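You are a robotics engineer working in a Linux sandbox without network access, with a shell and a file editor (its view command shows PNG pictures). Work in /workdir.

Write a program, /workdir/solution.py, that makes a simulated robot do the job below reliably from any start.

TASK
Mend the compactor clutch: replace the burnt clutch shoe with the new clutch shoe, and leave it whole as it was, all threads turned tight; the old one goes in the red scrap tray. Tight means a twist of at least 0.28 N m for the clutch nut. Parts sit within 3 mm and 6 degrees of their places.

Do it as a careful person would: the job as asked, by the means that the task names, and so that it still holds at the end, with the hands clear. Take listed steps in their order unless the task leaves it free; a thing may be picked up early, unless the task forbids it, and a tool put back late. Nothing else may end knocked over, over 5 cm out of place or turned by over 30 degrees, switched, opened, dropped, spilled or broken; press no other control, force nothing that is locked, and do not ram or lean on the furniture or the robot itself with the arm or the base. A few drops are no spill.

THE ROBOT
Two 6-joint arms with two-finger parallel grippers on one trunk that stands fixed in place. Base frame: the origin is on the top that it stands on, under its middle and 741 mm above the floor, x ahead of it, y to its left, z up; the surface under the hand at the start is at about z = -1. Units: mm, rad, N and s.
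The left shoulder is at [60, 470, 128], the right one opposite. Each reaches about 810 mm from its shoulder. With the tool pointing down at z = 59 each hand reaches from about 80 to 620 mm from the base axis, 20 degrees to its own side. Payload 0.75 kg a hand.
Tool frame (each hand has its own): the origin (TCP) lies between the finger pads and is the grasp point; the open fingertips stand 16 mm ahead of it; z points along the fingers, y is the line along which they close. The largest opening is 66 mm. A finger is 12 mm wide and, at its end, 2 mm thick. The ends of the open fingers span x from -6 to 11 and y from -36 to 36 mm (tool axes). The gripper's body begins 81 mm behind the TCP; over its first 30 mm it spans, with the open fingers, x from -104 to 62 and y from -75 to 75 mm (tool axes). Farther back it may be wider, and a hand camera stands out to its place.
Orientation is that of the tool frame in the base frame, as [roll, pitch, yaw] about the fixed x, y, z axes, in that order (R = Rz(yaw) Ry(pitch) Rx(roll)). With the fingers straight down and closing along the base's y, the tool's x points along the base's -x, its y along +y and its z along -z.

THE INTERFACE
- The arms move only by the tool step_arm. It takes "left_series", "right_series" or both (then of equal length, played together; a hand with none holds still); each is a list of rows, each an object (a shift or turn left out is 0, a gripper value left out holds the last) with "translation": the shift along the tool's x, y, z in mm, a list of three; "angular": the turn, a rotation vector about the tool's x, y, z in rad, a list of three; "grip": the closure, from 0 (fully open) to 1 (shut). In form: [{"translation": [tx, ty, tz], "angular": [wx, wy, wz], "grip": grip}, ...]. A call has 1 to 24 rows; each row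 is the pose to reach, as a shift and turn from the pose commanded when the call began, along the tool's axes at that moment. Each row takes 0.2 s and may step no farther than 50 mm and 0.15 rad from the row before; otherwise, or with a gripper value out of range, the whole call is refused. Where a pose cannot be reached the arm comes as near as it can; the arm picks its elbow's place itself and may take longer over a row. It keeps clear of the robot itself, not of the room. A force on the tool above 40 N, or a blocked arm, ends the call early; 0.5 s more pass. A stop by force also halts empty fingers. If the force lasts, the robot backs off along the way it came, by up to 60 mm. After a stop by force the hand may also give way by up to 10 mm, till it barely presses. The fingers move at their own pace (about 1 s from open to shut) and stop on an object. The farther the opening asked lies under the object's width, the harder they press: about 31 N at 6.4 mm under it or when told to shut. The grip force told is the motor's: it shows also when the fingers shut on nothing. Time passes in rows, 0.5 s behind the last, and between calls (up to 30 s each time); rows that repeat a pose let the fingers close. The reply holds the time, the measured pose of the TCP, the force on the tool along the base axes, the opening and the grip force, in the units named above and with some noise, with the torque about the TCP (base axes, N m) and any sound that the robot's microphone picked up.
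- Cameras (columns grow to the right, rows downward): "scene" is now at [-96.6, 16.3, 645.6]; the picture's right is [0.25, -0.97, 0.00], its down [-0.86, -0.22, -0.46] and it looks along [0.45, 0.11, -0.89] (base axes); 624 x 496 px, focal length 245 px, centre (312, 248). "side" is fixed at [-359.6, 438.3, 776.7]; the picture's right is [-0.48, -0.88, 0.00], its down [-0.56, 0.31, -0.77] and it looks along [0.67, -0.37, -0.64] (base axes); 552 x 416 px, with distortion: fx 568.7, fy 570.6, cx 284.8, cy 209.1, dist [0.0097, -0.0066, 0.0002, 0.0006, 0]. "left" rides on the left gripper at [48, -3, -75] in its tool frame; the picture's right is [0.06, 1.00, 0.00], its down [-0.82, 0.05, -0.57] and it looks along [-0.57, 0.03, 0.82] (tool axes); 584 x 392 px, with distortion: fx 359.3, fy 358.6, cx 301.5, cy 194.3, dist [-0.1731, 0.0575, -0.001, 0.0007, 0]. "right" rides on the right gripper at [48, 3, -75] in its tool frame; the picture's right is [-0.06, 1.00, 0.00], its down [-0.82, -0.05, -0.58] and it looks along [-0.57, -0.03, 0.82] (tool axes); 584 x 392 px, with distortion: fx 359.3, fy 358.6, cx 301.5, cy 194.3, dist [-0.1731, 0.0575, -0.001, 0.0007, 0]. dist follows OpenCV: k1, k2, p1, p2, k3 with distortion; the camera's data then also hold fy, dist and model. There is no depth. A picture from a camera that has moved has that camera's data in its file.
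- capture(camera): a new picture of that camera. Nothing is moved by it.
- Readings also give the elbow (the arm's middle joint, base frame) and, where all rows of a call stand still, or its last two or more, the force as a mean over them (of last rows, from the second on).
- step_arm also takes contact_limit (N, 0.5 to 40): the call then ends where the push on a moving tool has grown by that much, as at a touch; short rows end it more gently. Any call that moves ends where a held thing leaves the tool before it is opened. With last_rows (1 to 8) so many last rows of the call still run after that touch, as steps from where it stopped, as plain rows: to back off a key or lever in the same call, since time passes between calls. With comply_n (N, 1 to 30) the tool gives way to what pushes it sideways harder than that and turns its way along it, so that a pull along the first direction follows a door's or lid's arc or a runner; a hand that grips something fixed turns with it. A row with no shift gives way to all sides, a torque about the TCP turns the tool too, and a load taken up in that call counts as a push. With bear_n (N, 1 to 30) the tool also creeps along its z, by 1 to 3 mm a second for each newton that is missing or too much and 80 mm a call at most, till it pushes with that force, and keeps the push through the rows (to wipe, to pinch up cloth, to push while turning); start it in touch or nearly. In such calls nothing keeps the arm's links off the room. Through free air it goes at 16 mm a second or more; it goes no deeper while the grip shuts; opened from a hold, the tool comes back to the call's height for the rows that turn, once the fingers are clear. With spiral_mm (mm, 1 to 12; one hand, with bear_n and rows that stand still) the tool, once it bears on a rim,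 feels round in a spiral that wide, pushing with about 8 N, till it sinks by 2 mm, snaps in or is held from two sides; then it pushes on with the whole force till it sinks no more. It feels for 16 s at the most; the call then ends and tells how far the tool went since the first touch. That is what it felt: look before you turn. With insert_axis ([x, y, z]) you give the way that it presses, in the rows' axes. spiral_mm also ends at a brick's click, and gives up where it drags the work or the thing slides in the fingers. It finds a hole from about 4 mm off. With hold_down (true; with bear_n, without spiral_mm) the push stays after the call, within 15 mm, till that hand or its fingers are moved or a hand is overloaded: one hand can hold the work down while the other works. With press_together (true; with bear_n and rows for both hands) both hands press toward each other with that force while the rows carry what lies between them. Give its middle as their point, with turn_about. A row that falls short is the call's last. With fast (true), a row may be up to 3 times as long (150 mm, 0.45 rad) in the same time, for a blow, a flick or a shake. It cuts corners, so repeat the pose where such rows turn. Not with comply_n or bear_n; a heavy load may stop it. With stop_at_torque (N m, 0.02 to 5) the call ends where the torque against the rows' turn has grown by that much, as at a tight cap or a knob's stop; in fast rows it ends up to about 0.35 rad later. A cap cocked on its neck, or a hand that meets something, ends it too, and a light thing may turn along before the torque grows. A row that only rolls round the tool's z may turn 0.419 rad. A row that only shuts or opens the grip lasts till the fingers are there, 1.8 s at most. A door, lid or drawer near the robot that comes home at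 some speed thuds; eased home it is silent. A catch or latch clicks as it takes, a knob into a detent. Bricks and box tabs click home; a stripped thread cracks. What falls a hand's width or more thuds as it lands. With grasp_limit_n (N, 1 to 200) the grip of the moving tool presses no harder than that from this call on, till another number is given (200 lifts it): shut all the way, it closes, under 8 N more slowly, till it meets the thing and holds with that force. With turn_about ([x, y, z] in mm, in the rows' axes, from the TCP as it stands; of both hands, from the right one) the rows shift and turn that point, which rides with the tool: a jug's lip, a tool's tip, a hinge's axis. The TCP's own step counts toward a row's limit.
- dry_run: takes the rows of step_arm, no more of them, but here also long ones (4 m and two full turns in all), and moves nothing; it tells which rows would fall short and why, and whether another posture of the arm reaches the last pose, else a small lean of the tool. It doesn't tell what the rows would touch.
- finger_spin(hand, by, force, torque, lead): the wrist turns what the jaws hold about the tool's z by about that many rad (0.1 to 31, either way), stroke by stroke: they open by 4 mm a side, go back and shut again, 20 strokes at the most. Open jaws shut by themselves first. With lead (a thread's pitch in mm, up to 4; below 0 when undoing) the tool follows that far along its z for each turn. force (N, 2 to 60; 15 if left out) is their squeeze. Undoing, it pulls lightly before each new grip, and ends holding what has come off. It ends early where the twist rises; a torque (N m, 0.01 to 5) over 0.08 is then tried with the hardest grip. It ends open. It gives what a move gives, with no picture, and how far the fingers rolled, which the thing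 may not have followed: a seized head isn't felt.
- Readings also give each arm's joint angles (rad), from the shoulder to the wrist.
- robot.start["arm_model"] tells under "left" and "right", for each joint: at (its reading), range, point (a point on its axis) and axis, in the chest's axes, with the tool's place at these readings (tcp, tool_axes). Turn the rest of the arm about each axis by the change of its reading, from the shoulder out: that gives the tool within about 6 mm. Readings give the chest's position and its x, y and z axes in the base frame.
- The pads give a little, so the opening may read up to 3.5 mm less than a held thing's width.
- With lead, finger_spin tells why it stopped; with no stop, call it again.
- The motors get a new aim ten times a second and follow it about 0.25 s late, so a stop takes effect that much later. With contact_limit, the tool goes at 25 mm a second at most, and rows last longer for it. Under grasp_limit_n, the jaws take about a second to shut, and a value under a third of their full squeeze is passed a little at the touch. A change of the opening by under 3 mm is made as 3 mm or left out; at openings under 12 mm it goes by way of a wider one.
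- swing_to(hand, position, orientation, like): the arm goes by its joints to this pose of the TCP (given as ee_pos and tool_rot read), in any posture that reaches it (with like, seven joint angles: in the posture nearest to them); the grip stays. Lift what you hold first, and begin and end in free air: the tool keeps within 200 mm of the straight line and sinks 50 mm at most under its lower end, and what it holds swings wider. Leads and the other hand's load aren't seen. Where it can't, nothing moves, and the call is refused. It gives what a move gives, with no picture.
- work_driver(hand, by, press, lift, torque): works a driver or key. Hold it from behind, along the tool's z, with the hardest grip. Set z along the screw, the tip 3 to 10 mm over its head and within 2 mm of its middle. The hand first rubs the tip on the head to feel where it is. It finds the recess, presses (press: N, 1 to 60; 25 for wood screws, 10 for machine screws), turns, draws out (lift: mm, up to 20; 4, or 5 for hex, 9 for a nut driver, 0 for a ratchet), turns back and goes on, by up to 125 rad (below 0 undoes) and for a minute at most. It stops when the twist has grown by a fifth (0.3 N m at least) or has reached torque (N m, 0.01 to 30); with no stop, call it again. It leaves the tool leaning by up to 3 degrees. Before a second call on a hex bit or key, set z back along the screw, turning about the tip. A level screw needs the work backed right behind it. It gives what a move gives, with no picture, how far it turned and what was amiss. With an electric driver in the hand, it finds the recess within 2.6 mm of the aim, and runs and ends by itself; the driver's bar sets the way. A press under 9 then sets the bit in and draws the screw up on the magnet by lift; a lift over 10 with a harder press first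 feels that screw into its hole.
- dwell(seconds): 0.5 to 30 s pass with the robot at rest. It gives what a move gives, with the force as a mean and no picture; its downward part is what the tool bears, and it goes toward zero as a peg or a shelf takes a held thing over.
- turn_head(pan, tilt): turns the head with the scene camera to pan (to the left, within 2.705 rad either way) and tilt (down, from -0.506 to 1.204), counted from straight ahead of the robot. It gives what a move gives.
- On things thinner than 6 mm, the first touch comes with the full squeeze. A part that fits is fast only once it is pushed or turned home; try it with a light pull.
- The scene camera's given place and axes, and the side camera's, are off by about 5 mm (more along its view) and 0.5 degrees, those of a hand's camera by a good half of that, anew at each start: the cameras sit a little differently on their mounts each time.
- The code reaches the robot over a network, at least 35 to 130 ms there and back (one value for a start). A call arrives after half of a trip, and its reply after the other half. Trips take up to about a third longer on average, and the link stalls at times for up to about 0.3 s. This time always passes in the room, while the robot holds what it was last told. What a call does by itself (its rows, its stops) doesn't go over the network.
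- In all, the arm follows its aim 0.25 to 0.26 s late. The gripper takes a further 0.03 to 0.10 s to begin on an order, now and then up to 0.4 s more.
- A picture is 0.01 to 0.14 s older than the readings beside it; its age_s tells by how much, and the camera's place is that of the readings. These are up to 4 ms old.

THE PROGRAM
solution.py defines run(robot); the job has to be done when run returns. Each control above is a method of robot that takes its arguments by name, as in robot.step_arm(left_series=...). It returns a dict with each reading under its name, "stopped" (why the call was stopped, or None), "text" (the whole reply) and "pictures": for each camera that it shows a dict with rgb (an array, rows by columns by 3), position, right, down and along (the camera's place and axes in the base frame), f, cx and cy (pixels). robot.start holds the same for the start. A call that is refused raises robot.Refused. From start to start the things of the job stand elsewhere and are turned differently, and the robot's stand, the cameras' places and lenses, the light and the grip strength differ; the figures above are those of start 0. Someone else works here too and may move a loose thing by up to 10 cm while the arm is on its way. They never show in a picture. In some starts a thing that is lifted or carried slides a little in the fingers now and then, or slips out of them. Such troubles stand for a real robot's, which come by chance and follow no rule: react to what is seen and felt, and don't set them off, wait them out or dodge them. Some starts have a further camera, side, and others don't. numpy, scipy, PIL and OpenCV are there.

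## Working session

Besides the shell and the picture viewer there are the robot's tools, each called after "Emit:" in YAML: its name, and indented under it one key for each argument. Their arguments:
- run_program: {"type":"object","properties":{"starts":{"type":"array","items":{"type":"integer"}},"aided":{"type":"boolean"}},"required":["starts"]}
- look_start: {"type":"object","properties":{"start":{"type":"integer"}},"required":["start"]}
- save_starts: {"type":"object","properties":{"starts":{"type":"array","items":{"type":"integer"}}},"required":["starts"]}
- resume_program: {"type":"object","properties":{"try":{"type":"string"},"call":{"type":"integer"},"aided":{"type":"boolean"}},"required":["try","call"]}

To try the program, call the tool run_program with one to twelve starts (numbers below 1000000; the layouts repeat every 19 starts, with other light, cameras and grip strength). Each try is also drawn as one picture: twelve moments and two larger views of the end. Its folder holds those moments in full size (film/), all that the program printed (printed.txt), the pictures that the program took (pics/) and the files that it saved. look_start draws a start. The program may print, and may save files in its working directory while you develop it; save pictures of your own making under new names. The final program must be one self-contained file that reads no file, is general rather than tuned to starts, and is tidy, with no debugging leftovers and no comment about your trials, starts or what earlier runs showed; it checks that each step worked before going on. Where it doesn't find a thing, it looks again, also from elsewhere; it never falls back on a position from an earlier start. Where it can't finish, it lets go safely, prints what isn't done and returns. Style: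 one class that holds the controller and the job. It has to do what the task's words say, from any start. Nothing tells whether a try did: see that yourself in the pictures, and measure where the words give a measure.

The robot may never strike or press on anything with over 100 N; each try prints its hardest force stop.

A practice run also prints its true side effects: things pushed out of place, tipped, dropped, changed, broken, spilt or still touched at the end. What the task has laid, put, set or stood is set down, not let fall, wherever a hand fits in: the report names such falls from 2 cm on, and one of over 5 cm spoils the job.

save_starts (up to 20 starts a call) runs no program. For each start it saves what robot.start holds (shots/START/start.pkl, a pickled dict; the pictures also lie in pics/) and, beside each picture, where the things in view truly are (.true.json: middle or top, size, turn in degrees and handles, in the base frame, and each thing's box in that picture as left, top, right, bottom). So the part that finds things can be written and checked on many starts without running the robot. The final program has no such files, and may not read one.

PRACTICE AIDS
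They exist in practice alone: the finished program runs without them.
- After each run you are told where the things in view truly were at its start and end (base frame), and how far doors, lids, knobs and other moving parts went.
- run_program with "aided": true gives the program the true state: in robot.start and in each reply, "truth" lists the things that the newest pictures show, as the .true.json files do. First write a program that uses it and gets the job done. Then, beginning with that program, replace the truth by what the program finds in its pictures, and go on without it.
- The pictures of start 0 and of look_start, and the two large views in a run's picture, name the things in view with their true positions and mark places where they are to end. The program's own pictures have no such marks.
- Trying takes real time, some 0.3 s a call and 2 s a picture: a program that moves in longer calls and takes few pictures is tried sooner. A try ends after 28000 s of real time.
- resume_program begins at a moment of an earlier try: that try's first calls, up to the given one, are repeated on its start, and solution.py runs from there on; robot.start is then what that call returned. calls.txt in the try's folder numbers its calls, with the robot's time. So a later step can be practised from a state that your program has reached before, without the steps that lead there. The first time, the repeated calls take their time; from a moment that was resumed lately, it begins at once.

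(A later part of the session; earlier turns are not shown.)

```bash
cd /workdir && sed -n 1400,1872p solution.py
```

```text
                    return found
                if found is not None:
                    known.append(found)
                    place, allowed = middle_of(part, found), looks + 3
        raise Lost(f"the {part.name} was not found")

    def where(self, part):
        """Whether a part is in the tray, in its seat or flat on the table clear of the clutch."""
        place = part.pose[:3, 3]
        if self.tray is not None and within(self.tray, TRAY_HALF, place):
            return TRAY if middle_of(part, part.pose)[2] < self.table + TRAY_FLOOR + 18 else None
        if tilt_of(part.pose) > ASKEW:
            return None
        if part.seat is not None:
            miss = inverse(self.clutch @ part.seat) @ part.pose
            home = self.threaded if part is self.nut else abs(miss[2, 3]) < 2.2
            if home and apart(miss[:3, 3], np.zeros(2)) < 2.5:
                return SEAT
        return TABLE if apart(place, self.clutch[:3, 3]) > 90 + part.radius and place[2] < self.table + 7 else None

    def astray(self, part):
        return self.where(part) not in (SEAT, TABLE)

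    def free_spots(self, part, arms, radius):
        """Clear places on the table that these arms reach, the best first.

        The best one that both arms reach is kept free for passing parts.
        """
        bare = cv2.medianBlur(np.uint8(kinds_at(self.overview(), self.table).bare), 3) > 0
        room = room_in(bare & (self.surface(PLAN, self.solids(part), 3) <= self.table))
        distance = apart(PLAN, self.clutch[:3, 3])
        hemmed = excess(150 - distance) + excess(150 - apart(PLAN, np.zeros(2))) + excess(-PLAN[..., 0])
        hemmed += 0.3 * (excess(110 - room_in(self.ground < 100)) + excess(PLAN[..., 0] - self.clutch[0, 3] - 40))

        def best(radius, arms):
            flaws = hemmed + excess(max(radius + 20, 56) - room)
            flaws += sum(excess(np.abs(apart(PLAN, arm.shoulder) - 395) - 130) for arm in arms)
            merit = (room > radius + 8) / (distance + 10 * flaws + 1)
            return [np.r_[PLAN[cell], self.table] for cell in peaks(merit, 10, 0, 20)]

        for kept in best(self.burnt.radius, self.arms)[:2 - len(arms)]:
            room = np.minimum(room, apart(PLAN, kept) - 66)
        return best(radius, arms)

    # ------------------------------------------------------------ handling

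    def on_clutch(self, part, place):
        """Whether a pose of the part is on the shaft or the pins."""
        if part.seat is None or tilt_of(place) > 0.4:
            return False
        seat = (self.clutch @ part.seat)[:3, 3]
        return apart(seat, place[:3, 3]) < 5 and place[2, 3] > seat[2] - 15

    def depth(self, part, place):
        """How far the part has to rise from a pose till it is free."""
        return excess(self.table + part.entry - place[2, 3]) if self.on_clutch(part, place) else 0.0

    def above(self, part, place, height):
        """The part's pose at a height over a place. Deep on its pins a shoe is rocked outward, so that
        the inner finger stays clear of the shaft's end."""
        rock = 0.1 * np.clip((10 - height) / 8, 0, 1) if part.is_shoe and self.on_clutch(part, place) else 0.0
        pivot = part.holds[0].frame[:3, 3]
        return raised(place, height) @ pose(pivot, (0, rock, 0)) @ pose(-pivot)

    def effort(self, arm, part, place, grip, solids):
        """How awkward it is to take or put the part at a place with a grip."""
        low, high = (self.above(part, place, height) @ grip.pose for height in (0, self.depth(part, place) + 18))
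        strain = max(self.strain(arm, T) for T in (low, high, place @ grip.clear))
        if strain == np.inf or self.on_clutch(part, place):
            return strain
        hand = apply(low, hand_points(grip.hold.opening))
        if place is not part.pose and tilt_of(place) > ASKEW:
            hand = np.vstack([hand + share * way_back(part, place, grip) for share in (0, 0.5, 1)])
        return strain + sum(weight * excess(4 - self.headroom(hand, solids, -10, margin))
                            for weight, margin in ((0.1, 12), (0.6, 4)))

    def places(self, part, target, spot=None):
        """The poses in which the part would be at its target."""
        if target == SEAT:
            return [self.clutch @ part.seat @ upright((0, 0, 0), turn) for turn in part.turns]
        if target == TRAY:
            return [self.tray @ upright(UP * TRAY_FLOOR, turn) for turn in (0, np.pi)]
        middle = middle_of(part, spot)
        return [upright(middle, turn) @ pose(-middle) @ spot for turn in np.arange(12) * np.pi / 6]

    def choose_spot(self, part, arms, grip):
        """A free spot for these arms, where the first can set the part down with a grip."""
        radius, solids = part.radius + 20 * np.sin(tilt_of(grip.rest)), self.solids(part)
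        spots = [pose(place) @ grip.rest for place in self.free_spots(part, arms, radius)]
        efforts = [min(self.effort(arms[0], part, place, grip, solids) for place in self.places(part, TABLE, spot))
                   + 0.25 * rank for rank, spot in enumerate(spots)]
        if min(efforts, default=np.inf) == np.inf:
            raise Trouble(f"there is no room on the table for the {part.name}")
        return spots[np.argmin(efforts)]

    def plan(self, part, target, tried=()):
        """Choose an arm, a grip and where to: the target, or a spot on the table from which it goes on.

        The tool's poses that were tried before count as worse.
        """
        arms, solids = self.ready_arms, self.solids(part)

        def onward(arm, grip):
            if target == TABLE:
                return 0.0
            if tilt_of(grip.rest) > ASKEW or target == SEAT and not grip.plain:
                return np.inf
            return min(self.effort(arm, part, place, grip, solids) for place in self.places(part, target))

        def cost(arm, grip):
            changes = [np.abs(twist_of(inverse(T) @ part.pose @ grip.pose)) for T in tried]
            tries = sum(change[:3].max() < 12 and change[3:].max() < 0.4 for change in changes)
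            return (self.effort(arm, part, part.pose, grip, solids) + grip.cost + min(onward(arm, grip), 6)
                    + 1.5 * tries + apart(arm.shoulder, self.clutch[:3, 3]) / 100)

        grips = grips_on(part, part.pose, self.on_clutch(part, part.pose))
        arm, grip = min(product(arms, grips), key=lambda option: cost(*option), default=(None, None))
        if not arm or cost(arm, grip) == np.inf:
            raise Lost(f"the {part.name} is out of reach")
        if target == TABLE:
            return arm, grip, TABLE, self.choose_spot(part, [arm], grip)
        if onward(arm, grip) < 6:
            return arm, grip, target, None
        plain = [grip for grip in grips_on(part, np.eye(4)) if grip.plain]
        sequel = min(product(arms, plain), key=lambda option: onward(*option))
        if onward(*sequel) == np.inf:
            raise Lost(f"no hand can put the {part.name} {target}")
        return arm, grip, TABLE, self.choose_spot(part, [arm, sequel[0]], grip)

    def slide(self, arm, place, end, offset=(0, 0, 0)):
        """Move the held part up or down over a place in short steps, so that it never pushes hard.

        Gives the height at which it arrived or stuck.
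        """
        part = arm.holding
        height = aim = part.pose[2, 3] - place[2, 3]
        way = np.sign(end - height)
        while way * (end - height) > 1.5:
            trail, push = way * (aim - height), -way * (arm.force[2] + part.weight)
            if trail > 9 or trail > 2 and push > (12 if way > 0 else 6.5 + part.weight):
                break
            before = aim if trail > 0 else height
            aim = before + way * np.clip(way * (end - before), 1.5, 2.5 if push > 4.5 else 5 + way)
            self.follow(arm, [pose(offset) @ self.above(part, place, h) @ inverse(arm.held)
                              for h in np.linspace(before, aim, 4)[1:]], free=False)
            height = part.pose[2, 3] - place[2, 3]
        return height

    def grasp(self, arm, part):
        self.set_fingers(arm, 0)
        if not -3.5 < arm.gap - arm.grip.hold.width < 3:
            raise Trouble(f"the fingers did not close on the {part.name}")

    def let_go(self, arm):
        """Take the push off the hand, then open it."""
        self.set_load(arm, None)
        self.lean(arm, self.tool(arm))
        self.set_fingers(arm, max(arm.grip.hold.opening, arm.gap + 6))

    def check_held(self, arm):
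        """Measure how the part sits in the fingers. Tells whether it is seen there."""
        part, view = arm.holding, self.look(arm)
        pads = self.tool(arm) @ pose((0, 0, FINGERTIP - 2))
        skew = (arm.held @ arm.grip.pose)[2, 1]
        part.pose = pads @ pose(turn=(-skew, 0, 0)) @ inverse(pads) @ part.pose         # the pads set it square
        tilts = (0.1, 0.01) if part.is_shoe else (0.06, 0.06)
        seen = self.refit(view, part, 7, tilts, 0.75, np.arange(-13.5, 3.1, 1.5))
        if seen:
            arm.held = arm.mount @ inverse(view.camera) @ part.pose
        return seen

    def poised(self, part, grip, height):
        """The tool's pose at a height over where it is just clear of the part."""
        way = (part.pose @ (grip.clear - grip.pose))[:3, 3]
        return pose(way + UP * height) @ self.above(part, part.pose, 0) @ grip.pose

    def approach(self, arm, part, grip):
        self.use(arm)
        arm.grip = grip
        self.set_fingers(arm, grip.hold.opening + (0 if self.on_clutch(part, part.pose) else 8))
        self.travel(arm, self.poised(part, grip, 3), wary=self.astray(part))

    def take(self, arm, part, grip, hemmed_in=False):
        """Pick a part up, or draw it off the clutch. Where it is hemmed in, the fingers pass close by its sides."""
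        self.approach(arm, part, grip)
        on_edge = abs(part.pose[2, 2]) < 0.5        # then it shows too little from between the fingers
        if not on_edge and not self.refit(self.look(arm), part, 6, (0.015, 0.015)) and tilt_of(part.pose) < 0.4:
            raise Trouble(f"the {part.name} is no longer where it was")
        if part is self.nut and self.on_clutch(part, part.pose):
            self.unscrew(arm)
        else:
            goal = self.above(part, part.pose, 0) @ grip.pose
            if hemmed_in:
                self.set_fingers(arm, grip.hold.width + 4)
            self.settle(arm, self.poised(part, grip, 0), 0.9)
            self.move(arm, goal, 3, wary=self.astray(part))
            self.settle(arm, goal, 1.0)
            self.grasp(arm, part)
            self.set_load(arm, part)
        self.lift(arm)

    def lift(self, arm):
        """Raise the held part till it is free."""
        part = arm.holding
        place = upright(part.pose[:3, 3], yaw_of(part.pose)) if self.on_clutch(part, part.pose) else part.pose
        free = self.depth(part, place) + 8
        for _ in range(3):
            if self.slide(arm, place, free) > free - 4:
                return
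        self.slide(arm, place, -3)
        self.let_go(arm)
        raise Trouble(f"the {part.name} does not come off")

    def put(self, arm, target, spot):
        """Carry the held part to its target, set it down or fit it, and let go."""
        part = arm.holding
        place = self.carry(arm, target, spot)
        if target == TRAY:
            if not self.find_tray(self.overview()):
                raise Trouble("the tray is not seen")
            if apart(self.tray[:3, 3], place[:3, 3]) > 8:
                place = self.carry(arm, target, spot)
        if target == SEAT and part is self.nut:
            self.start_thread(arm, place)
        elif target == SEAT:
            self.insert(arm, place)
        elif self.slide(arm, place, -20) > 7 and arm.grip.plain:
            raise Trouble(f"something is under the {part.name}")
        self.leave(arm, part, place)

    def leave(self, arm, part, place):
        """Let go and draw back. A part that is to topple is lowered on the finger that lies under it."""
        self.let_go(arm)
        T = self.tool(arm)
        if tilt_of(place) > ASKEW:
            room = apply(T, UP * FINGERTIP)[2] - self.table - TIP_ROOM
            self.set_fingers(arm, max(arm.gap, 2 * room / (abs(T[2, 1]) + 1e-3)))
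        self.move(arm, pose(way_back(part, place, arm.grip)) @ T, 4)

    def present_grip(self, arm):
        """The arm's grip, as the part sits in the fingers now."""
        tool = inverse(arm.held)
        return varied(arm.grip, pose=tool, clear=tool @ inverse(arm.grip.pose) @ arm.grip.clear)

    def carry(self, arm, target, spot):
        """Bring the held part over the handiest of its places, and give that place."""
        part, solids = arm.holding, self.solids(arm.holding)
        grip = self.present_grip(arm)
        place = min(self.places(part, target, spot), key=lambda place: self.effort(arm, part, place, grip, solids))
        hover = raised(place, self.depth(part, place) + (46 if target == TRAY else 17))
        self.travel(arm, hover @ inverse(arm.held))
        if tilt_of(place) > ASKEW or not self.check_held(arm):
            if target == SEAT:
                raise Trouble(f"the {part.name} is not seen in the fingers")
            place = raised(place, 9)                # it may have slid down
        if not part.is_shoe and tilt_of(place) < 0.01:
            place = upright(place[:3, 3], yaw_of(part.pose))
        return place

    def insert(self, arm, place):
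        """Lower the held part over the shaft or the pins; where it sticks, try again a little to the side."""
        part = arm.holding
        height = free = self.depth(part, place)
        for offset in [np.zeros(3)] * 2 + [1.8 * heading(2.4 * k) for k in range(7)]:
            if height > free - 3:
                start = pose(offset) @ self.above(part, place, free + 4) @ inverse(arm.held)
                self.move(arm, start, 3)
                self.settle(arm, start)
            else:
                self.slide(arm, place, height + 4, offset)
            if self.slide(arm, place, -10, offset) > 2:
                self.check_held(arm)
            height = part.pose[2, 3] - place[2, 3]
            if height <= (4 if part.is_shoe else 2):
                return
        raise Trouble(f"the {part.name} does not go home")

    def bring(self, part, target):
        """Get a part to its target and see that it is there; after a mishap, find it and begin anew."""
        mishap, tried = None, []
        for _ in range(9):
            try:
                self.free_hand()
                part.pose = self.find(part)
                if self.where(part) == target:
                    return
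                arm, grip, stage, spot = self.plan(part, target, tried)
                tried.append(part.pose @ grip.pose)
                self.take(arm, part, grip, hemmed_in=isinstance(mishap, Blocked) and self.where(part) != SEAT)
                self.put(arm, stage, spot)
                mishap = None
            except Lost:
                raise
            except Trouble as trouble:
                mishap = trouble
        raise Trouble(f"the {part.name} is not {target}: {mishap or 'it did not stay'}")

    def free_hand(self):
        """After a mishap, set down what the hand still carries, or open the fingers that have lost it."""
        arm = self.arm
        if arm and arm.holding:
            self.lift(arm)
            self.put(arm, TABLE, self.choose_spot(arm.holding, [arm], self.present_grip(arm)))
        elif arm and arm.shut:
            self.let_go(arm)

    # ------------------------------------------------------------ the nut

    def see_nut(self, arm):
        """Measure the nut between the open fingers, and give its yaw."""
        if not self.refit(self.look(arm), self.nut, 1.5, (0.005, 0.005)):
            raise Trouble("the nut is not seen on its thread")
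        return yaw_of(self.nut.pose)

    def grip_nut(self, arm, roll, pad=0.0):
        """With the open fingers about the nut or over it, take it by two flats with the wrist near a roll."""
        nut, axis = self.nut, self.clutch[:3, 3]

        def square_on(roll):
            now = self.tool_yaw(arm, self.tool(arm))
            wanted = now + roll - arm.roll
            yaw = wanted + wrap(yaw_of(nut.pose) + np.pi / 2 - wanted, np.pi / 3)
            return yaw, now - yaw

        turn = square_on(roll)[1]
        if abs(turn) > 0.05:
            self.roll(arm, turn)
        self.see_nut(arm)
        height = max(nut.pose[2, 3], self.table + nut.seat[2, 3]) + TIP_ROOM + FINGERTIP
        goal = downward((*axis[:2], height), square_on(arm.roll)[0]) @ pose((-pad, 0, 0))
        if self.tool(arm)[2, 3] > height + 8:
            self.settle(arm, raised(goal, self.tool(arm)[2, 3] - height), 1.2)
            self.move(arm, goal, 3)
        self.settle(arm, goal, 0.8)
        self.grasp(arm, nut)

    def turn_nut(self, arm, angle, **options):
        """Turn the gripped nut clockwise, following the thread. Gives how far the hand rose beyond that."""
        before, roll = self.tool(arm), arm.roll
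        self.roll(arm, angle, -angle * PITCH / (2 * np.pi), **options)
        turned = arm.roll - roll
        rise = turned * PITCH / (2 * np.pi)
        if not arm.holding:
            self.nut.pose = self.nut.pose @ upright(UP * rise, turned)
        return self.tool(arm)[2, 3] - before[2, 3] - rise

    def comes_up(self, arm):
        """Pull lightly at the gripped nut. Tells whether it follows, being off its thread."""
        low = self.tool(arm)
        self.follow(arm, [raised(low, height) for height in (1.5, 3, 4.5)], free=False)
        return self.tool(arm)[2, 3] > low[2, 3] + 1.8

    def unscrew(self, arm):
        """Undo the nut stroke by stroke under a light pull, till the hand rises with it."""
        nut = self.nut
        for _ in range(14):
            self.grip_nut(arm, 0.55 - ROLL)
            start = self.tool(arm)
            held = inverse(start) @ nut.pose
            self.lean(arm, raised(start, 6))
            gain = self.tool(arm)[2, 3] - start[2, 3] + self.turn_nut(arm, arm.roll - ROLL)
            if nut.pose[2, 3] > self.table + SHAFT_TOP - 3.5 and (gain > 2.5 or self.comes_up(arm)):
                nut.pose, self.threaded = self.tool(arm) @ held, False
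                return self.set_load(arm, nut)
            self.let_go(arm)
        raise Trouble("the nut does not come undone")

    def start_thread(self, arm, place):
        """Set the held nut on the shaft's end and turn it under a light push till it holds against a pull."""
        nut = self.nut
        if apart(arm.held[:3, 3], np.zeros(2)) > 2 or tilt_of(arm.held) < np.pi - 0.12:
            raise Trouble("the nut sits askew in the fingers")
        for offset in [np.zeros(3)] * 2 + [heading(2.1 * k) for k in range(3)]:
            self.roll(arm, arm.roll - ROLL + 0.1)
            top = downward(place[:3, 3] + UP * self.depth(nut, place) + offset, self.tool_yaw(arm, self.tool(arm)))
            top = top @ pose(-arm.held[:3, 3])
            self.move(arm, raised(top, 3), 3)
            self.settle(arm, raised(top, 3), 0.5)
            self.follow(arm, [raised(top, height) for height in (1.5, 0, -1.5, -3, -4)], free=False)
            self.turn_nut(arm, arm.roll + ROLL, step=0.25, stop_at_torque=0.15)
            if self.reading["stopped"]:             # cocked on the thread
                self.turn_nut(arm, arm.roll - ROLL)
            if not self.comes_up(arm):
                self.threaded = True
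                return
            self.move(arm, raised(top, 6), 3)
        raise Trouble("the nut does not take the thread")

    def run_down(self, arm):
        """Turn the nut down till it bears on the washer."""
        for _ in range(14):
            self.grip_nut(arm, ROLL - 0.55)
            self.lean(arm, self.tool(arm))
            self.turn_nut(arm, arm.roll + ROLL, step=0.25, stop_at_torque=0.12)
            bears = self.reading["stopped"]
            self.let_go(arm)
            if bears and self.nut.pose[2, 3] < self.table + self.nut.seat[2, 3] + 2:
                return
        raise Trouble("the nut does not go down")

    def pull_tight(self, arm):
        """Turn the nut till the twist is reached or the jaws give, and then on by a further angle.

        The strokes are slow, so that the nut keeps following jaws that give; the camera tells how far.
        """
        idle, goal = [], None
        for _ in range(8):
            self.roll(arm, 0.03)
            idle.append(arm.twist)
        for _ in range(18):
            self.grip_nut(arm, 0.5, pad=4.6)
            self.lean(arm, self.tool(arm))
            gap, twists = arm.gap, []
            for _ in range(4):
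                self.turn_nut(arm, 0.055, step=0.0025)
                twists.append(arm.twist)
            twist, gave = np.mean(twists[1:]) - np.mean(idle[2:]), arm.gap > gap + 0.7
            self.let_go(arm)
            yaw = self.see_nut(arm)
            if goal is None and (twist >= TIGHT or gave):
                goal = yaw - FURTHER
            if goal is not None and wrap(yaw - goal, np.pi / 3) <= 0:
                return
        if twist < TIGHT:
            raise Trouble(f"the twist rose only to {twist:.2f} N m")

    def tighten(self):
        nut = self.nut
        for tries_left in (2, 1, 0):
            self.bring(nut, SEAT)
            try:
                arm, grip, _, _ = self.plan(nut, SEAT)
                self.approach(arm, nut, grip)
                self.run_down(arm)
                return self.pull_tight(arm)
            except Trouble:
                if not tries_left:
                    raise

    # ------------------------------------------------------------ the job

    def scrap_burnt_shoe(self):
        self.find_burnt_shoe()
        if not self.find_tray(self.overview()) and self.tray is None:
            raise Trouble("the scrap tray was not found")
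        self.bring(self.burnt, TRAY)

    def steps(self):
        yield "find the clutch", self.survey
        for part in self.stack:
            yield f"take off the {part.name}", lambda part=part: self.bring(part, TABLE)
        yield "put the burnt shoe in the scrap tray", self.scrap_burnt_shoe
        for part in [self.fresh] + self.stack[:0:-1]:
            yield f"fit the {part.name}", lambda part=part: self.bring(part, SEAT)
        yield "screw the nut on and tighten it", self.tighten

    def run(self):
        steps = list(self.steps())
        try:
            while steps:
                steps[0][1]()
                steps.pop(0)
        except Trouble as trouble:
            print(f"Stopped, as {trouble}. Not done: {'; '.join(name for name, _ in steps)}.")
        try:
            self.free_hand()
            self.use(None)
        except Trouble as trouble:
            print(f"The hand is not clear, as {trouble}.")


def run(robot):
    ClutchJob(robot).run()
```

Emit:
run_program:
  starts: [136,137,138,139,140,141,142,143,144,145,146,147]

```text
start 136: the program ran to its end; ended at 1557 s after 849 calls; force stops 0; side effects: none; picture: runs/053_start136/film.png
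truly, at the start (base frame, mm): clutch shoe middle [236.0, -73.0, 9.0], turned 154.0 degrees; clutch drum middle [336.0, -111.0, 78.0], turned -93.0 degrees; belt sheave middle [336.0, -111.0, 96.0], turned -93.0 degrees; cup washer middle [336.0, -111.0, 112.0], turned -93.0 degrees; clutch nut middle [336.0, -111.0, 123.0], turned 32.0 degrees; red scrap tray top [432.0, 184.0, 3.0], turned -89.0 degrees; scrap tray middle [432.0, 184.0, 17.0], turned -89.0 degrees; spanner middle [429.0, -341.0, 18.0], turned -93.0 degrees; leaflet middle [623.0, -250.0, 132.0], turned -96.0 degrees
truly, at the end (base frame, mm): clutch shoe middle [298.0, -109.0, 55.0], turned 177.0 degrees; clutch shoe middle [353.0, -145.0, 55.0], turned -63.0 degrees; shoe cover middle [336.0, -111.0, 74.0], turned -96.0 degrees; clutch drum middle [336.0, -111.0, 78.0], turned -97.0 degrees; belt sheave middle [336.0, -111.0, 96.0], turned -94.0 degrees; cup washer middle [336.0, -111.0, 112.0], turned -106.0 degrees; clutch nut middle [336.0, -111.0, 121.0], turned -12.0 degrees; burnt clutch shoe middle [437.0, 175.0, 13.0], turned -90.0 degrees; red scrap tray top [432.0, 184.0, 3.0], turned -89.0 degrees; spanner middle [429.0, -341.0, 18.0], turned -93.0 degrees; scrap tray middle [432.0, 184.0, 17.0], turned -89.0 degrees; leaflet middle [623.0, -250.0, 132.0], turned -96.0 degrees

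start 137: the program ran to its end; ended at 1311 s after 759 calls; force stops 0; side effects: none; picture: runs/053_start137/film.png
truly, at the start (base frame, mm): clutch shoe middle [10.0, -127.0, 3.0], turned -130.0 degrees; clutch drum middle [295.0, -30.0, 72.0], turned -103.0 degrees; belt sheave middle [295.0, -30.0, 90.0], turned -103.0 degrees; cup washer middle [295.0, -30.0, 106.0], turned -103.0 degrees; clutch nut middle [295.0, -30.0, 117.0], turned 85.0 degrees; red scrap tray top [441.0, 244.0, -3.0], turned -99.0 degrees; scrap tray middle [441.0, 244.0, 10.0], turned -99.0 degrees; spanner middle [347.0, -273.0, 12.0], turned -103.0 degrees; leaflet middle [539.0, -158.0, 125.0], turned -103.0 degrees
truly, at the end (base frame, mm): clutch shoe middle [258.0, -21.0, 49.0], turned 166.0 degrees; clutch shoe middle [307.0, -67.0, 49.0], turned -73.0 degrees; clutch shoe middle [322.0, -2.0, 49.0], turned 47.0 degrees; clutch drum middle [295.0, -30.0, 72.0], turned -106.0 degrees; belt sheave middle [295.0, -30.0, 90.0], turned -105.0 degrees; cup washer middle [295.0, -30.0, 106.0], turned -110.0 degrees; clutch nut middle [295.0, -30.0, 114.0], turned -7.0 degrees; burnt clutch shoe middle [442.0, 235.0, 7.0], turned -100.0 degrees; red scrap tray top [441.0, 244.0, -3.0], turned -99.0 degrees; spanner middle [347.0, -273.0, 12.0], turned -103.0 degrees; scrap tray middle [441.0, 244.0, 10.0], turned -99.0 degrees; leaflet middle [539.0, -158.0, 125.0], turned -103.0 degrees

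start 138: the program ran to its end; ended at 1287 s after 746 calls; force stops 0; side effects: none; picture: runs/053_start138/film.png
truly, at the start (base frame, mm): clutch shoe middle [462.0, 39.0, 9.0], turned 75.0 degrees; clutch drum middle [361.0, -63.0, 78.0], turned -88.0 degrees; belt sheave middle [361.0, -63.0, 96.0], turned -88.0 degrees; cup washer middle [361.0, -63.0, 112.0], turned -88.0 degrees; clutch nut middle [361.0, -63.0, 123.0], turned 106.0 degrees; red scrap tray top [431.0, 239.0, 3.0], turned -84.0 degrees; scrap tray middle [431.0, 239.0, 16.0], turned -84.0 degrees; spanner middle [473.0, -284.0, 18.0], turned -88.0 degrees; leaflet middle [644.0, -123.0, 132.0], turned -93.0 degrees
truly, at the end (base frame, mm): clutch shoe middle [322.0, -64.0, 55.0], turned -178.0 degrees; shoe cover middle [361.0, -63.0, 74.0], turned -91.0 degrees; clutch drum middle [360.0, -63.0, 78.0], turned -90.0 degrees; belt sheave middle [361.0, -63.0, 96.0], turned -87.0 degrees; cup washer middle [360.0, -63.0, 112.0], turned -97.0 degrees; clutch nut middle [361.0, -63.0, 121.0], turned 102.0 degrees; burnt clutch shoe middle [436.0, 242.0, 13.0], turned -80.0 degrees; red scrap tray top [431.0, 239.0, 3.0], turned -84.0 degrees; spanner middle [473.0, -284.0, 18.0], turned -88.0 degrees; scrap tray middle [431.0, 239.0, 16.0], turned -84.0 degrees

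start 139: the program ran to its end; ended at 1402 s after 777 calls; force stops 0; side effects: none; picture: runs/053_start139/film.png
truly, at the start (base frame, mm): clutch shoe middle [210.0, -254.0, 1.0], turned -20.0 degrees; clutch drum middle [266.0, -21.0, 70.0], turned -78.0 degrees; belt sheave middle [266.0, -21.0, 88.0], turned -78.0 degrees; cup washer middle [266.0, -21.0, 104.0], turned -78.0 degrees; clutch nut middle [266.0, -21.0, 116.0], turned -133.0 degrees; red scrap tray top [279.0, 290.0, -5.0], turned -74.0 degrees; leaflet middle [560.0, -9.0, 123.0], turned -73.0 degrees; scrap tray middle [279.0, 290.0, 8.0], turned -74.0 degrees; spanner middle [417.0, -218.0, 10.0], turned -77.0 degrees
truly, at the end (base frame, mm): clutch shoe middle [228.0, -29.0, 47.0], turned -167.0 degrees; clutch drum middle [266.0, -21.0, 70.0], turned -80.0 degrees; belt sheave middle [266.0, -21.0, 88.0], turned 68.0 degrees; cup washer middle [266.0, -20.0, 104.0], turned -84.0 degrees; clutch nut middle [266.0, -21.0, 113.0], turned 173.0 degrees; burnt clutch shoe middle [276.0, 282.0, 5.0], turned -74.0 degrees; red scrap tray top [279.0, 290.0, -5.0], turned -74.0 degrees; scrap tray middle [279.0, 290.0, 8.0], turned -74.0 degrees; spanner middle [417.0, -218.0, 10.0], turned -77.0 degrees

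start 140: the program ran to its end; ended at 1483 s after 796 calls; force stops 0; side effects: none; picture: runs/053_start140/film.png
truly, at the start (base frame, mm): clutch shoe middle [167.0, -228.0, 3.0], turned -109.0 degrees; clutch drum middle [251.0, -79.0, 72.0], turned -102.0 degrees; belt sheave middle [251.0, -79.0, 90.0], turned -102.0 degrees; cup washer middle [251.0, -79.0, 106.0], turned -102.0 degrees; clutch nut middle [251.0, -79.0, 118.0], turned 163.0 degrees; red scrap tray top [389.0, 199.0, -3.0], turned -98.0 degrees; spanner middle [309.0, -320.0, 12.0], turned -101.0 degrees; scrap tray middle [389.0, 199.0, 11.0], turned -98.0 degrees; leaflet middle [526.0, -191.0, 126.0], turned -102.0 degrees
truly, at the end (base frame, mm): clutch shoe middle [213.0, -71.0, 49.0], turned 168.0 degrees; clutch drum middle [252.0, -79.0, 72.0], turned -103.0 degrees; belt sheave middle [252.0, -79.0, 90.0], turned -104.0 degrees; cup washer middle [251.0, -79.0, 106.0], turned -109.0 degrees; clutch nut middle [251.0, -79.0, 115.0], turned 111.0 degrees; burnt clutch shoe middle [390.0, 193.0, 7.0], turned -99.0 degrees; red scrap tray top [389.0, 199.0, -3.0], turned -98.0 degrees; spanner middle [309.0, -320.0, 12.0], turned -101.0 degrees; leaflet middle [526.0, -191.0, 126.0], turned -102.0 degrees; scrap tray middle [389.0, 199.0, 11.0], turned -98.0 degrees

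start 141: the program ran to its end; ended at 1253 s after 712 calls; force stops 0; side effects: none; picture: runs/053_start141/film.png
truly, at the start (base frame, mm): clutch shoe middle [52.0, -192.0, 5.0], turned 58.0 degrees; clutch drum middle [274.0, -63.0, 74.0], turned -104.0 degrees; belt sheave middle [274.0, -63.0, 92.0], turned -104.0 degrees; cup washer middle [274.0, -63.0, 108.0], turned -104.0 degrees; clutch nut middle [274.0, -63.0, 117.0], turned -104.0 degrees; red scrap tray top [426.0, 207.0, -1.0], turned -100.0 degrees; leaflet middle [527.0, -230.0, 128.0], turned -107.0 degrees; spanner middle [320.0, -307.0, 14.0], turned -104.0 degrees; scrap tray middle [426.0, 207.0, 13.0], turned -100.0 degrees
truly, at the end (base frame, mm): clutch shoe middle [237.0, -54.0, 51.0], turned 166.0 degrees; clutch drum middle [274.0, -63.0, 74.0], turned -116.0 degrees; belt sheave middle [274.0, -63.0, 92.0], turned -114.0 degrees; cup washer middle [274.0, -63.0, 108.0], turned -125.0 degrees; clutch nut middle [274.0, -63.0, 117.0], turned 35.0 degrees; burnt clutch shoe middle [433.0, 207.0, 9.0], turned -100.0 degrees; red scrap tray top [426.0, 207.0, -1.0], turned -100.0 degrees; spanner middle [320.0, -307.0, 14.0], turned -104.0 degrees; leaflet middle [527.0, -230.0, 128.0], turned -107.0 degrees; scrap tray middle [426.0, 207.0, 13.0], turned -100.0 degrees

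start 142: the program ran to its end; ended at 1185 s after 676 calls; force stops 0; side effects: none; picture: runs/053_start142/film.png
truly, at the start (base frame, mm): clutch shoe middle [256.0, -199.0, 0.0], turned 50.0 degrees; clutch drum middle [242.0, -60.0, 69.0], turned -89.0 degrees; belt sheave middle [242.0, -60.0, 87.0], turned -89.0 degrees; cup washer middle [242.0, -60.0, 103.0], turned -89.0 degrees; clutch nut middle [242.0, -60.0, 114.0], turned -22.0 degrees; red scrap tray top [316.0, 241.0, -6.0], turned -85.0 degrees; scrap tray middle [316.0, 241.0, 8.0], turned -85.0 degrees; spanner middle [351.0, -283.0, 9.0], turned -89.0 degrees; leaflet middle [557.0, -75.0, 123.0], turned -86.0 degrees
truly, at the end (base frame, mm): clutch shoe middle [203.0, -61.0, 46.0], turned -179.0 degrees; clutch drum middle [242.0, -60.0, 69.0], turned -90.0 degrees; belt sheave middle [242.0, -60.0, 87.0], turned -89.0 degrees; cup washer middle [242.0, -60.0, 103.0], turned -101.0 degrees; clutch nut middle [242.0, -60.0, 112.0], turned -67.0 degrees; burnt clutch shoe middle [314.0, 240.0, 4.0], turned -84.0 degrees; red scrap tray top [316.0, 241.0, -6.0], turned -85.0 degrees; spanner middle [351.0, -283.0, 9.0], turned -89.0 degrees; scrap tray middle [316.0, 241.0, 8.0], turned -85.0 degrees

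start 143: the program ran to its end; ended at 1409 s after 795 calls; force stops 0; side effects: none; picture: runs/053_start143/film.png
truly, at the start (base frame, mm): clutch shoe middle [197.0, -382.0, 9.0], turned 133.0 degrees; clutch drum middle [270.0, -142.0, 78.0], turned -103.0 degrees; belt sheave middle [270.0, -142.0, 96.0], turned -103.0 degrees; cup washer middle [270.0, -142.0, 112.0], turned -103.0 degrees; clutch nut middle [270.0, -142.0, 121.0], turned -103.0 degrees; red scrap tray top [414.0, 133.0, 3.0], turned -99.0 degrees; spanner middle [323.0, -385.0, 18.0], turned -102.0 degrees; leaflet middle [576.0, -155.0, 131.0], turned -105.0 degrees; scrap tray middle [414.0, 133.0, 16.0], turned -99.0 degrees
truly, at the end (base frame, mm): clutch shoe middle [233.0, -134.0, 55.0], turned 167.0 degrees; shoe cover middle [271.0, -142.0, 74.0], turned -109.0 degrees; clutch drum middle [270.0, -142.0, 78.0], turned -135.0 degrees; belt sheave middle [271.0, -142.0, 96.0], turned -106.0 degrees; cup washer middle [271.0, -142.0, 112.0], turned -115.0 degrees; clutch nut middle [270.0, -142.0, 121.0], turned 99.0 degrees; burnt clutch shoe middle [420.0, 131.0, 13.0], turned -100.0 degrees; red scrap tray top [414.0, 133.0, 3.0], turned -99.0 degrees; spanner middle [323.0, -385.0, 18.0], turned -102.0 degrees; scrap tray middle [414.0, 133.0, 16.0], turned -99.0 degrees; leaflet middle [576.0, -155.0, 131.0], turned -105.0 degrees

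start 144: the program ran to its end; ended at 959 s after 578 calls; force stops 0; side effects: none; picture: runs/053_start144/film.png
truly, at the start (base frame, mm): clutch shoe middle [354.0, -232.0, 0.0], turned 166.0 degrees; clutch drum middle [310.0, -66.0, 69.0], turned -89.0 degrees; belt sheave middle [310.0, -66.0, 87.0], turned -89.0 degrees; cup washer middle [310.0, -66.0, 103.0], turned -89.0 degrees; clutch nut middle [310.0, -66.0, 115.0], turned -139.0 degrees; red scrap tray top [382.0, 236.0, -6.0], turned -85.0 degrees; spanner middle [420.0, -288.0, 9.0], turned -88.0 degrees; scrap tray middle [382.0, 236.0, 8.0], turned -85.0 degrees; leaflet middle [606.0, 15.0, 123.0], turned -88.0 degrees
truly, at the end (base frame, mm): clutch shoe middle [354.0, -237.0, 0.0], turned 160.0 degrees; clutch shoe middle [330.0, -98.0, 46.0], turned -59.0 degrees; clutch shoe middle [328.0, -32.0, 46.0], turned 61.0 degrees; shoe cover middle [308.0, -384.0, -2.0], turned 4.0 degrees; clutch drum middle [91.0, -118.0, 20.0], turned -89.0 degrees; belt sheave middle [285.0, -243.0, 1.0], turned -87.0 degrees; cup washer middle [183.0, -145.0, -6.0], turned -62.0 degrees; clutch nut middle [232.0, -192.0, -5.0], turned 30.0 degrees; burnt clutch shoe middle [271.0, -67.0, 46.0], turned -179.0 degrees; red scrap tray top [382.0, 236.0, -6.0], turned -85.0 degrees; spanner middle [420.0, -288.0, 9.0], turned -88.0 degrees; scrap tray middle [382.0, 236.0, 8.0], turned -85.0 degrees
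Stopped, as the cover is not on the table: it did not stay. Not done: take off the cover; put the burnt shoe in the scrap tray; fit the new shoe; fit the cover; fit the drum; fit the sheave; fit the washer; screw the nut on and tighten it.

start 145: the program ran to its end; ended at 1235 s after 701 calls; force stops 0; side effects: none; picture: runs/053_start145/film.png
truly, at the start (base frame, mm): clutch shoe middle [135.0, -226.0, 4.0], turned 48.0 degrees; clutch drum middle [267.0, -47.0, 73.0], turned -105.0 degrees; belt sheave middle [267.0, -47.0, 91.0], turned -105.0 degrees; cup washer middle [267.0, -47.0, 107.0], turned -105.0 degrees; clutch nut middle [267.0, -47.0, 116.0], turned -105.0 degrees; red scrap tray top [420.0, 222.0, -2.0], turned -101.0 degrees; leaflet middle [488.0, -207.0, 127.0], turned -100.0 degrees; spanner middle [311.0, -292.0, 13.0], turned -104.0 degrees; scrap tray middle [420.0, 222.0, 11.0], turned -101.0 degrees
truly, at the end (base frame, mm): clutch shoe middle [229.0, -37.0, 50.0], turned 165.0 degrees; clutch drum middle [267.0, -47.0, 73.0], turned -106.0 degrees; belt sheave middle [267.0, -47.0, 91.0], turned -109.0 degrees; cup washer middle [267.0, -47.0, 107.0], turned -118.0 degrees; clutch nut middle [267.0, -47.0, 116.0], turned 111.0 degrees; burnt clutch shoe middle [423.0, 220.0, 8.0], turned -100.0 degrees; red scrap tray top [420.0, 222.0, -2.0], turned -101.0 degrees; spanner middle [311.0, -292.0, 13.0], turned -104.0 degrees; leaflet middle [488.0, -207.0, 127.0], turned -100.0 degrees; scrap tray middle [420.0, 222.0, 11.0], turned -101.0 degrees

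start 146: the program ran to its end; ended at 1239 s after 717 calls; force stops 0; side effects: none; picture: runs/053_start146/film.png
truly, at the start (base frame, mm): clutch shoe middle [98.0, -293.0, 3.0], turned -113.0 degrees; clutch drum middle [309.0, -154.0, 72.0], turned -92.0 degrees; belt sheave middle [309.0, -154.0, 90.0], turned -92.0 degrees; cup washer middle [309.0, -154.0, 106.0], turned -92.0 degrees; clutch nut middle [309.0, -154.0, 115.0], turned -92.0 degrees; red scrap tray top [398.0, 144.0, -3.0], turned -88.0 degrees; spanner middle [408.0, -382.0, 12.0], turned -91.0 degrees; scrap tray middle [398.0, 144.0, 11.0], turned -88.0 degrees; leaflet middle [598.0, -102.0, 126.0], turned -89.0 degrees
truly, at the end (base frame, mm): clutch shoe middle [271.0, -152.0, 49.0], turned 178.0 degrees; clutch drum middle [309.0, -154.0, 72.0], turned -100.0 degrees; belt sheave middle [309.0, -154.0, 90.0], turned -98.0 degrees; cup washer middle [310.0, -153.0, 106.0], turned -102.0 degrees; clutch nut middle [309.0, -154.0, 115.0], turned 97.0 degrees; burnt clutch shoe middle [410.0, 146.0, 7.0], turned -90.0 degrees; red scrap tray top [398.0, 144.0, -3.0], turned -88.0 degrees; spanner middle [408.0, -382.0, 12.0], turned -91.0 degrees; scrap tray middle [398.0, 144.0, 11.0], turned -88.0 degrees

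start 147: the program ran to its end; ended at 1497 s after 766 calls; force stops 0; side effects: none; picture: runs/053_start147/film.png
truly, at the start (base frame, mm): clutch shoe middle [95.0, 37.0, 4.0], turned -110.0 degrees; clutch drum middle [252.0, 99.0, 73.0], turned -75.0 degrees; belt sheave middle [252.0, 99.0, 91.0], turned -75.0 degrees; cup washer middle [252.0, 99.0, 107.0], turned -75.0 degrees; clutch nut middle [252.0, 99.0, 116.0], turned -75.0 degrees; red scrap tray top [254.0, 410.0, -2.0], turned -71.0 degrees; scrap tray middle [254.0, 410.0, 11.0], turned -71.0 degrees; leaflet middle [533.0, 162.0, 127.0], turned -76.0 degrees
truly, at the end (base frame, mm): clutch shoe middle [214.0, 89.0, 50.0], turned -165.0 degrees; clutch drum middle [252.0, 99.0, 73.0], turned -77.0 degrees; belt sheave middle [252.0, 99.0, 91.0], turned -104.0 degrees; cup washer middle [252.0, 99.0, 107.0], turned -90.0 degrees; clutch nut middle [252.0, 99.0, 116.0], turned 107.0 degrees; burnt clutch shoe middle [244.0, 398.0, 8.0], turned -69.0 degrees; red scrap tray top [254.0, 410.0, -2.0], turned -71.0 degrees; scrap tray middle [254.0, 410.0, 11.0], turned -71.0 degrees; leaflet middle [533.0, 162.0, 127.0], turned -76.0 degrees
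```

View /workdir/runs/053_start144/film.png

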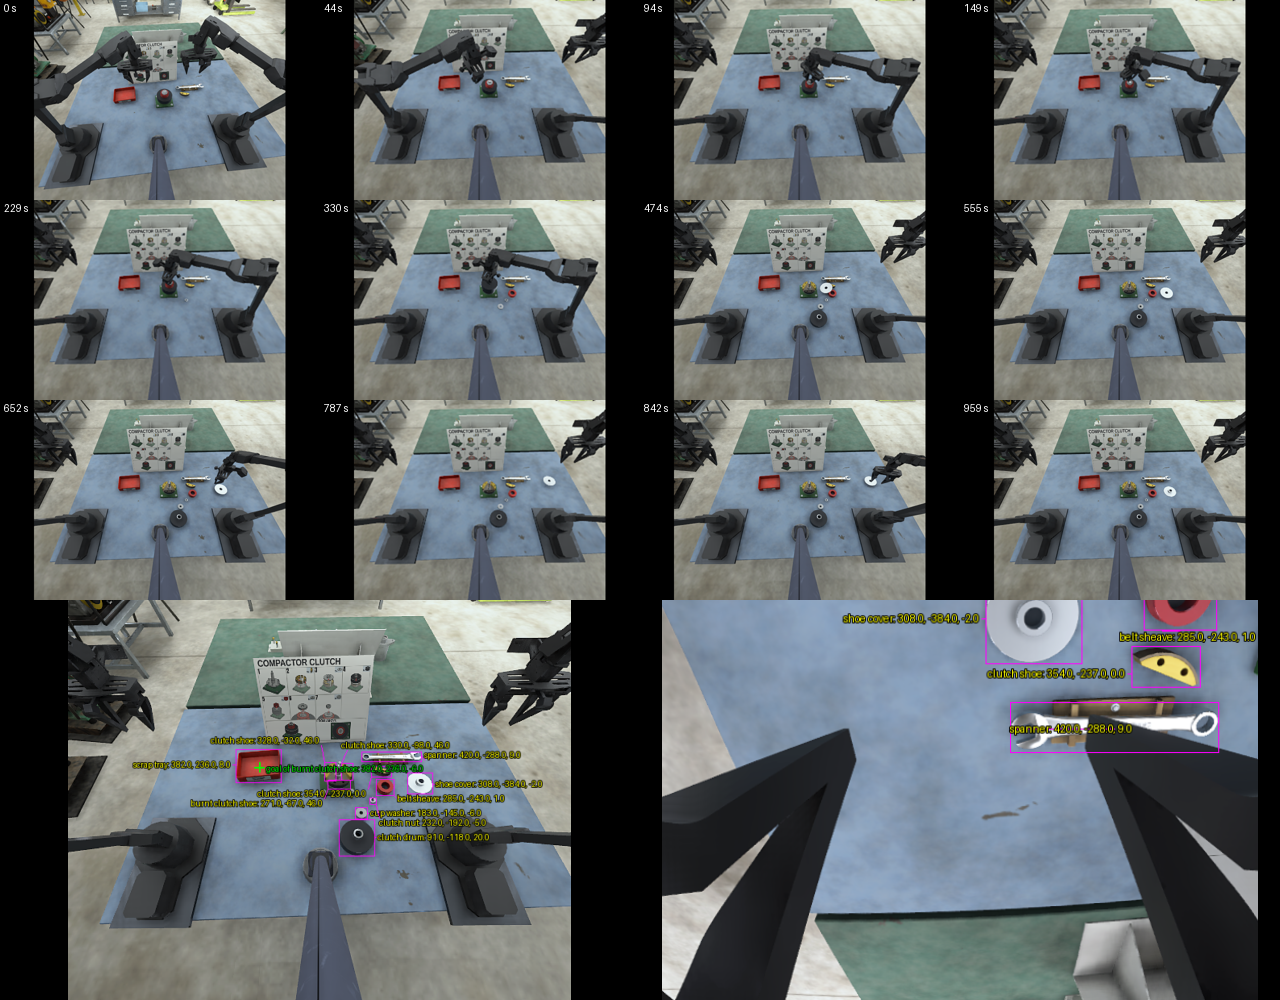

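```bash
cd /workdir && cp -r src old/src_v053; ls runs/053_start144; ls runs/053_start144/pics | wc -l; head -c 1500 runs/053_start144/calls.txt; echo; grep -c . runs/053_start144/calls.txt; grep -il "left the tool" runs/053_*/*.txt; ls runs/053_start144/pics | grep png | tail -90 | tr '\n' ' '
```

```text
calls.txt
film
film.png
pics
printed.txt
solution.py
194
1 4.6 s step_arm
2 8.2 s step_arm
3 9.4 s turn_head
4 9.5 s capture
5 13.6 s step_arm
6 13.7 s capture
7 16.9 s step_arm
8 17.0 s capture
9 19.8 s step_arm
10 19.9 s capture
11 23.0 s step_arm
12 23.1 s capture
13 28.6 s step_arm
14 30.8 s step_arm
15 31.1 s capture
16 34.2 s step_arm
17 34.3 s capture
18 39.3 s step_arm
19 44.3 s step_arm
20 44.4 s capture
21 47.3 s step_arm
22 47.4 s capture
23 51.4 s step_arm
24 51.5 s capture
25 55.7 s step_arm
26 55.8 s capture
27 61.8 s step_arm
28 64.0 s step_arm
29 64.1 s capture
30 68.3 s step_arm
31 68.4 s capture
32 68.9 s capture
33 74.5 s step_arm
34 75.9 s step_arm
35 77.5 s step_arm
36 82.6 s step_arm
37 84.0 s step_arm
38 84.1 s capture
39 86.2 s step_arm
40 86.3 s capture
41 88.9 s step_arm
42 89.9 s step_arm
43 90.9 s step_arm
44 91.9 s step_arm
45 92.9 s step_arm
46 93.9 s step_arm
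47 94.9 s step_arm
48 95.9 s step_arm
49 97.5 s step_arm
50 99.4 s step_arm
51 102.6 s step_arm
52 104.0 s step_arm
53 105.4 s step_arm
54 109.0 s step_arm
55 109.1 s capture
56 110.2 s step_arm
57 111.2 s step_arm
58 112.2 s step_arm
59 113.6 s step_arm
60 114.8 s step_arm
61 118.4 s step_arm
62 119.8 s step_arm
63 121.2 s step_arm
64 124.9 s step_arm
65 125.1 s capture
66 126.2 s step_arm
67 127.2 s step_arm
68 128.6 s step_arm
69 129.8 s step_arm
70 133.4 s step_arm
71 134.8 s step_arm
72 136.6 s step_arm
73 138.1 s step_arm
74 141.7 s step_arm
75 141.8 s capture
76 142.9 s step_arm
77 144.5 s step_arm
78 145.7 s step_arm
79 149.3 s step_arm
8
578
012_right.png 015_right.png 019_right.png 022_right.png 027_left.png 029_left.png 032_left.png 034_left.png 038_left.png 041_left.png 042_scene.png 050_right.png 052_right.png 071_right.png 084_right.png 096_right.png 107_right.png 116_right.png 133_right.png 145_right.png 147_right.png 148_scene.png 152_right.png 168_right.png 181_right.png 183_right.png 184_scene.png 188_right.png 206_right.png 218_right.png 220_right.png 221_scene.png 225_right.png 248_right.png 262_right.png 264_right.png 265_scene.png 269_right.png 296_right.png 298_scene.png 300_right.png 302_right.png 303_scene.png 306_right.png 328_right.png 330_scene.png 332_right.png 334_right.png 335_scene.png 339_right.png 376_right.png 378_scene.png 380_right.png 382_right.png 384_right.png 386_right.png 387_scene.png 391_right.png 422_right.png 424_scene.png 426_right.png 429_right.png 430_scene.png 434_right.png 474_right.png 477_scene.png 480_right.png 482_right.png 484_right.png 486_right.png 487_scene.png 490_right.png 515_right.png 518_scene.png 520_right.png 522_right.png 523_scene.png 526_right.png 545_right.png 547_scene.png 549_right.png 551_right.png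 552_scene.png 555_right.png 577_right.png 579_scene.png 581_right.png 584_right.png 585_scene.png 588_right.png 
```

```bash
cd /workdir && cat tools/mont.py; P=runs/053_start144/pics; python3 tools/mont.py view/a.png 4 0 0.55 $P/300_right.png $P/306_right.png $P/328_right.png $P/332_right.png $P/339_right.png $P/376_right.png $P/380_right.png $P/382_right.png $P/384_right.png $P/386_right.png $P/391_right.png $P/422_right.png $P/426_right.png $P/429_right.png $P/434_right.png $P/474_right.png; sed -n 262,420p runs/053_start144/calls.txt | tr '\n' ';'; cat $P/380_right.json
```

```text
import sys
from PIL import Image
# usage: mont.py out cols rot scale files...
out,cols,rot,sc=sys.argv[1],int(sys.argv[2]),int(sys.argv[3]),float(sys.argv[4])
ims=[Image.open(f).convert('RGB').rotate(rot) for f in sys.argv[5:]]
ims=[m.resize((int(m.width*sc),int(m.height*sc)),Image.LANCZOS) for m in ims]
w=max(m.width for m in ims);h=max(m.height for m in ims)
W=Image.new('RGB',(w*cols,h*((len(ims)+cols-1)//cols)))
for i,m in enumerate(ims): W.paste(m,(w*(i%cols),h*(i//cols)))
W.save(out)
262 432.8 s step_arm;263 432.9 s capture;264 434.4 s capture;265 436.2 s step_arm;266 440.0 s step_arm;267 440.1 s capture;268 441.2 s step_arm;269 442.2 s step_arm;270 443.2 s step_arm;271 444.2 s step_arm;272 445.2 s step_arm;273 446.2 s step_arm;274 447.2 s step_arm;275 448.2 s step_arm;276 449.2 s step_arm;277 450.2 s step_arm;278 451.3 s step_arm;279 452.3 s step_arm;280 453.9 s step_arm;281 455.4 s step_arm;282 456.4 s step_arm;283 458.2 s step_arm;284 460.5 s step_arm;285 465.7 s step_arm;286 467.1 s step_arm;287 468.7 s step_arm;288 468.8 s capture;289 473.5 s step_arm;290 473.6 s capture;291 477.8 s step_arm;292 477.9 s capture;293 481.6 s step_arm;294 481.7 s capture;295 483.3 s capture;296 485.2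 s step_arm;297 490.5 s step_arm;298 494.1 s step_arm;299 494.2 s capture;300 495.3 s step_arm;301 496.4 s step_arm;302 497.4 s step_arm;303 498.4 s step_arm;304 499.4 s step_arm;305 500.4 s step_arm;306 501.4 s step_arm;307 502.4 s step_arm;308 503.4 s step_arm;309 504.4 s step_arm;310 505.4 s step_arm;311 506.4 s step_arm;312 507.4 s step_arm;313 508.5 s step_arm;314 509.5 s step_arm;315 511.1 s step_arm;316 512.5 s step_arm;317 513.9 s step_arm;318 516.0 s step_arm;319 521.2 s step_arm;320 526.0 s step_arm;321 527.9 s step_arm;322 529.3 s step_arm;323 530.7 s step_arm;324 532.1 s step_arm;325 533.5 s step_arm;326 534.9 s step_arm;327 536.1 s step_arm;328 537.3 s step_arm;329 538.9 s step_arm;330 542.0 s step_arm;331 547.2 s step_arm;332 549.4 s step_arm;333 551.0 s step_arm;334 551.1 s capture;335 554.6 s step_arm;336 554.7 s capture;337 558.2 s step_arm;338 558.4 s capture;339 563.7 s step_arm;340 563.8 s capture;341 567.1 s step_arm;342 567.2 s capture;343 571.2 s step_arm;344 571.3 s capture;345 572.9 s capture;346 574.7 s step_arm;347 580.1 s step_arm;348 584.5 s step_arm;349 584.6 s capture;350 585.7 s step_arm;351 586.7 s step_arm;352 587.7 s step_arm;353 588.7 s step_arm;354 589.7 s step_arm;355 590.7 s step_arm;356 591.7 s step_arm;357 592.7 s step_arm;358 593.7 s step_arm;359 594.7 s step_arm;360 595.8 s step_arm;361 596.8 s step_arm;362 597.8 s step_arm;363 598.8 s step_arm;364 599.8 s step_arm;365 600.8 s step_arm;366 601.8 s step_arm;367 602.8 s step_arm;368 604.4 s step_arm;369 605.8 s step_arm;370 607.2 s step_arm;371 609.5 s step_arm;372 613.7 s step_arm;373 614.7 s step_arm;374 616.5 s step_arm;375 619.5 s step_arm;376 624.7 s step_arm;377 629.1 s step_arm;378 630.7 s step_arm;379 630.8 s capture;380 635.1 s step_arm;381 635.2 s capture;382 639.4 s step_arm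;383 639.5 s capture;384 646.3 s step_arm;385 650.1 s step_arm;386 650.2 s capture;387 651.7 s capture;388 653.6 s step_arm;389 658.8 s step_arm;390 660.4 s step_arm;391 660.5 s capture;392 661.6 s step_arm;393 662.6 s step_arm;394 663.6 s step_arm;395 664.6 s step_arm;396 665.6 s step_arm;397 666.6 s step_arm;398 667.6 s step_arm;399 668.7 s step_arm;400 669.7 s step_arm;401 670.6 s step_arm;402 671.7 s step_arm;403 672.7 s step_arm;404 673.7 s step_arm;405 674.7 s step_arm;406 675.7 s step_arm;407 676.7 s step_arm;408 677.7 s step_arm;409 678.7 s step_arm;410 680.1 s step_arm;411 681.6 s step_arm;412 683.0 s step_arm;413 685.1 s step_arm;414 690.3 s step_arm;415 692.9 s step_arm;416 694.7 s step_arm;417 696.1 s step_arm;418 697.5 s step_arm;419 699.0 s step_arm;420 700.4 s step_arm;{"position": [245.7, -517.1, 155.6], "right": [-0.6701, 0.7423, -0.0062], "down": [0.6004, 0.5468, 0.5835], "along": [0.4365, 0.3873, -0.8121], "f": 359.3, "cx": 301.5, "cy": 194.3, "fy": 358.6, "dist": [-0.1731, 0.0575, -0.001, 0.0007, 0], "model": "radial", "age_s": 0.068}
```

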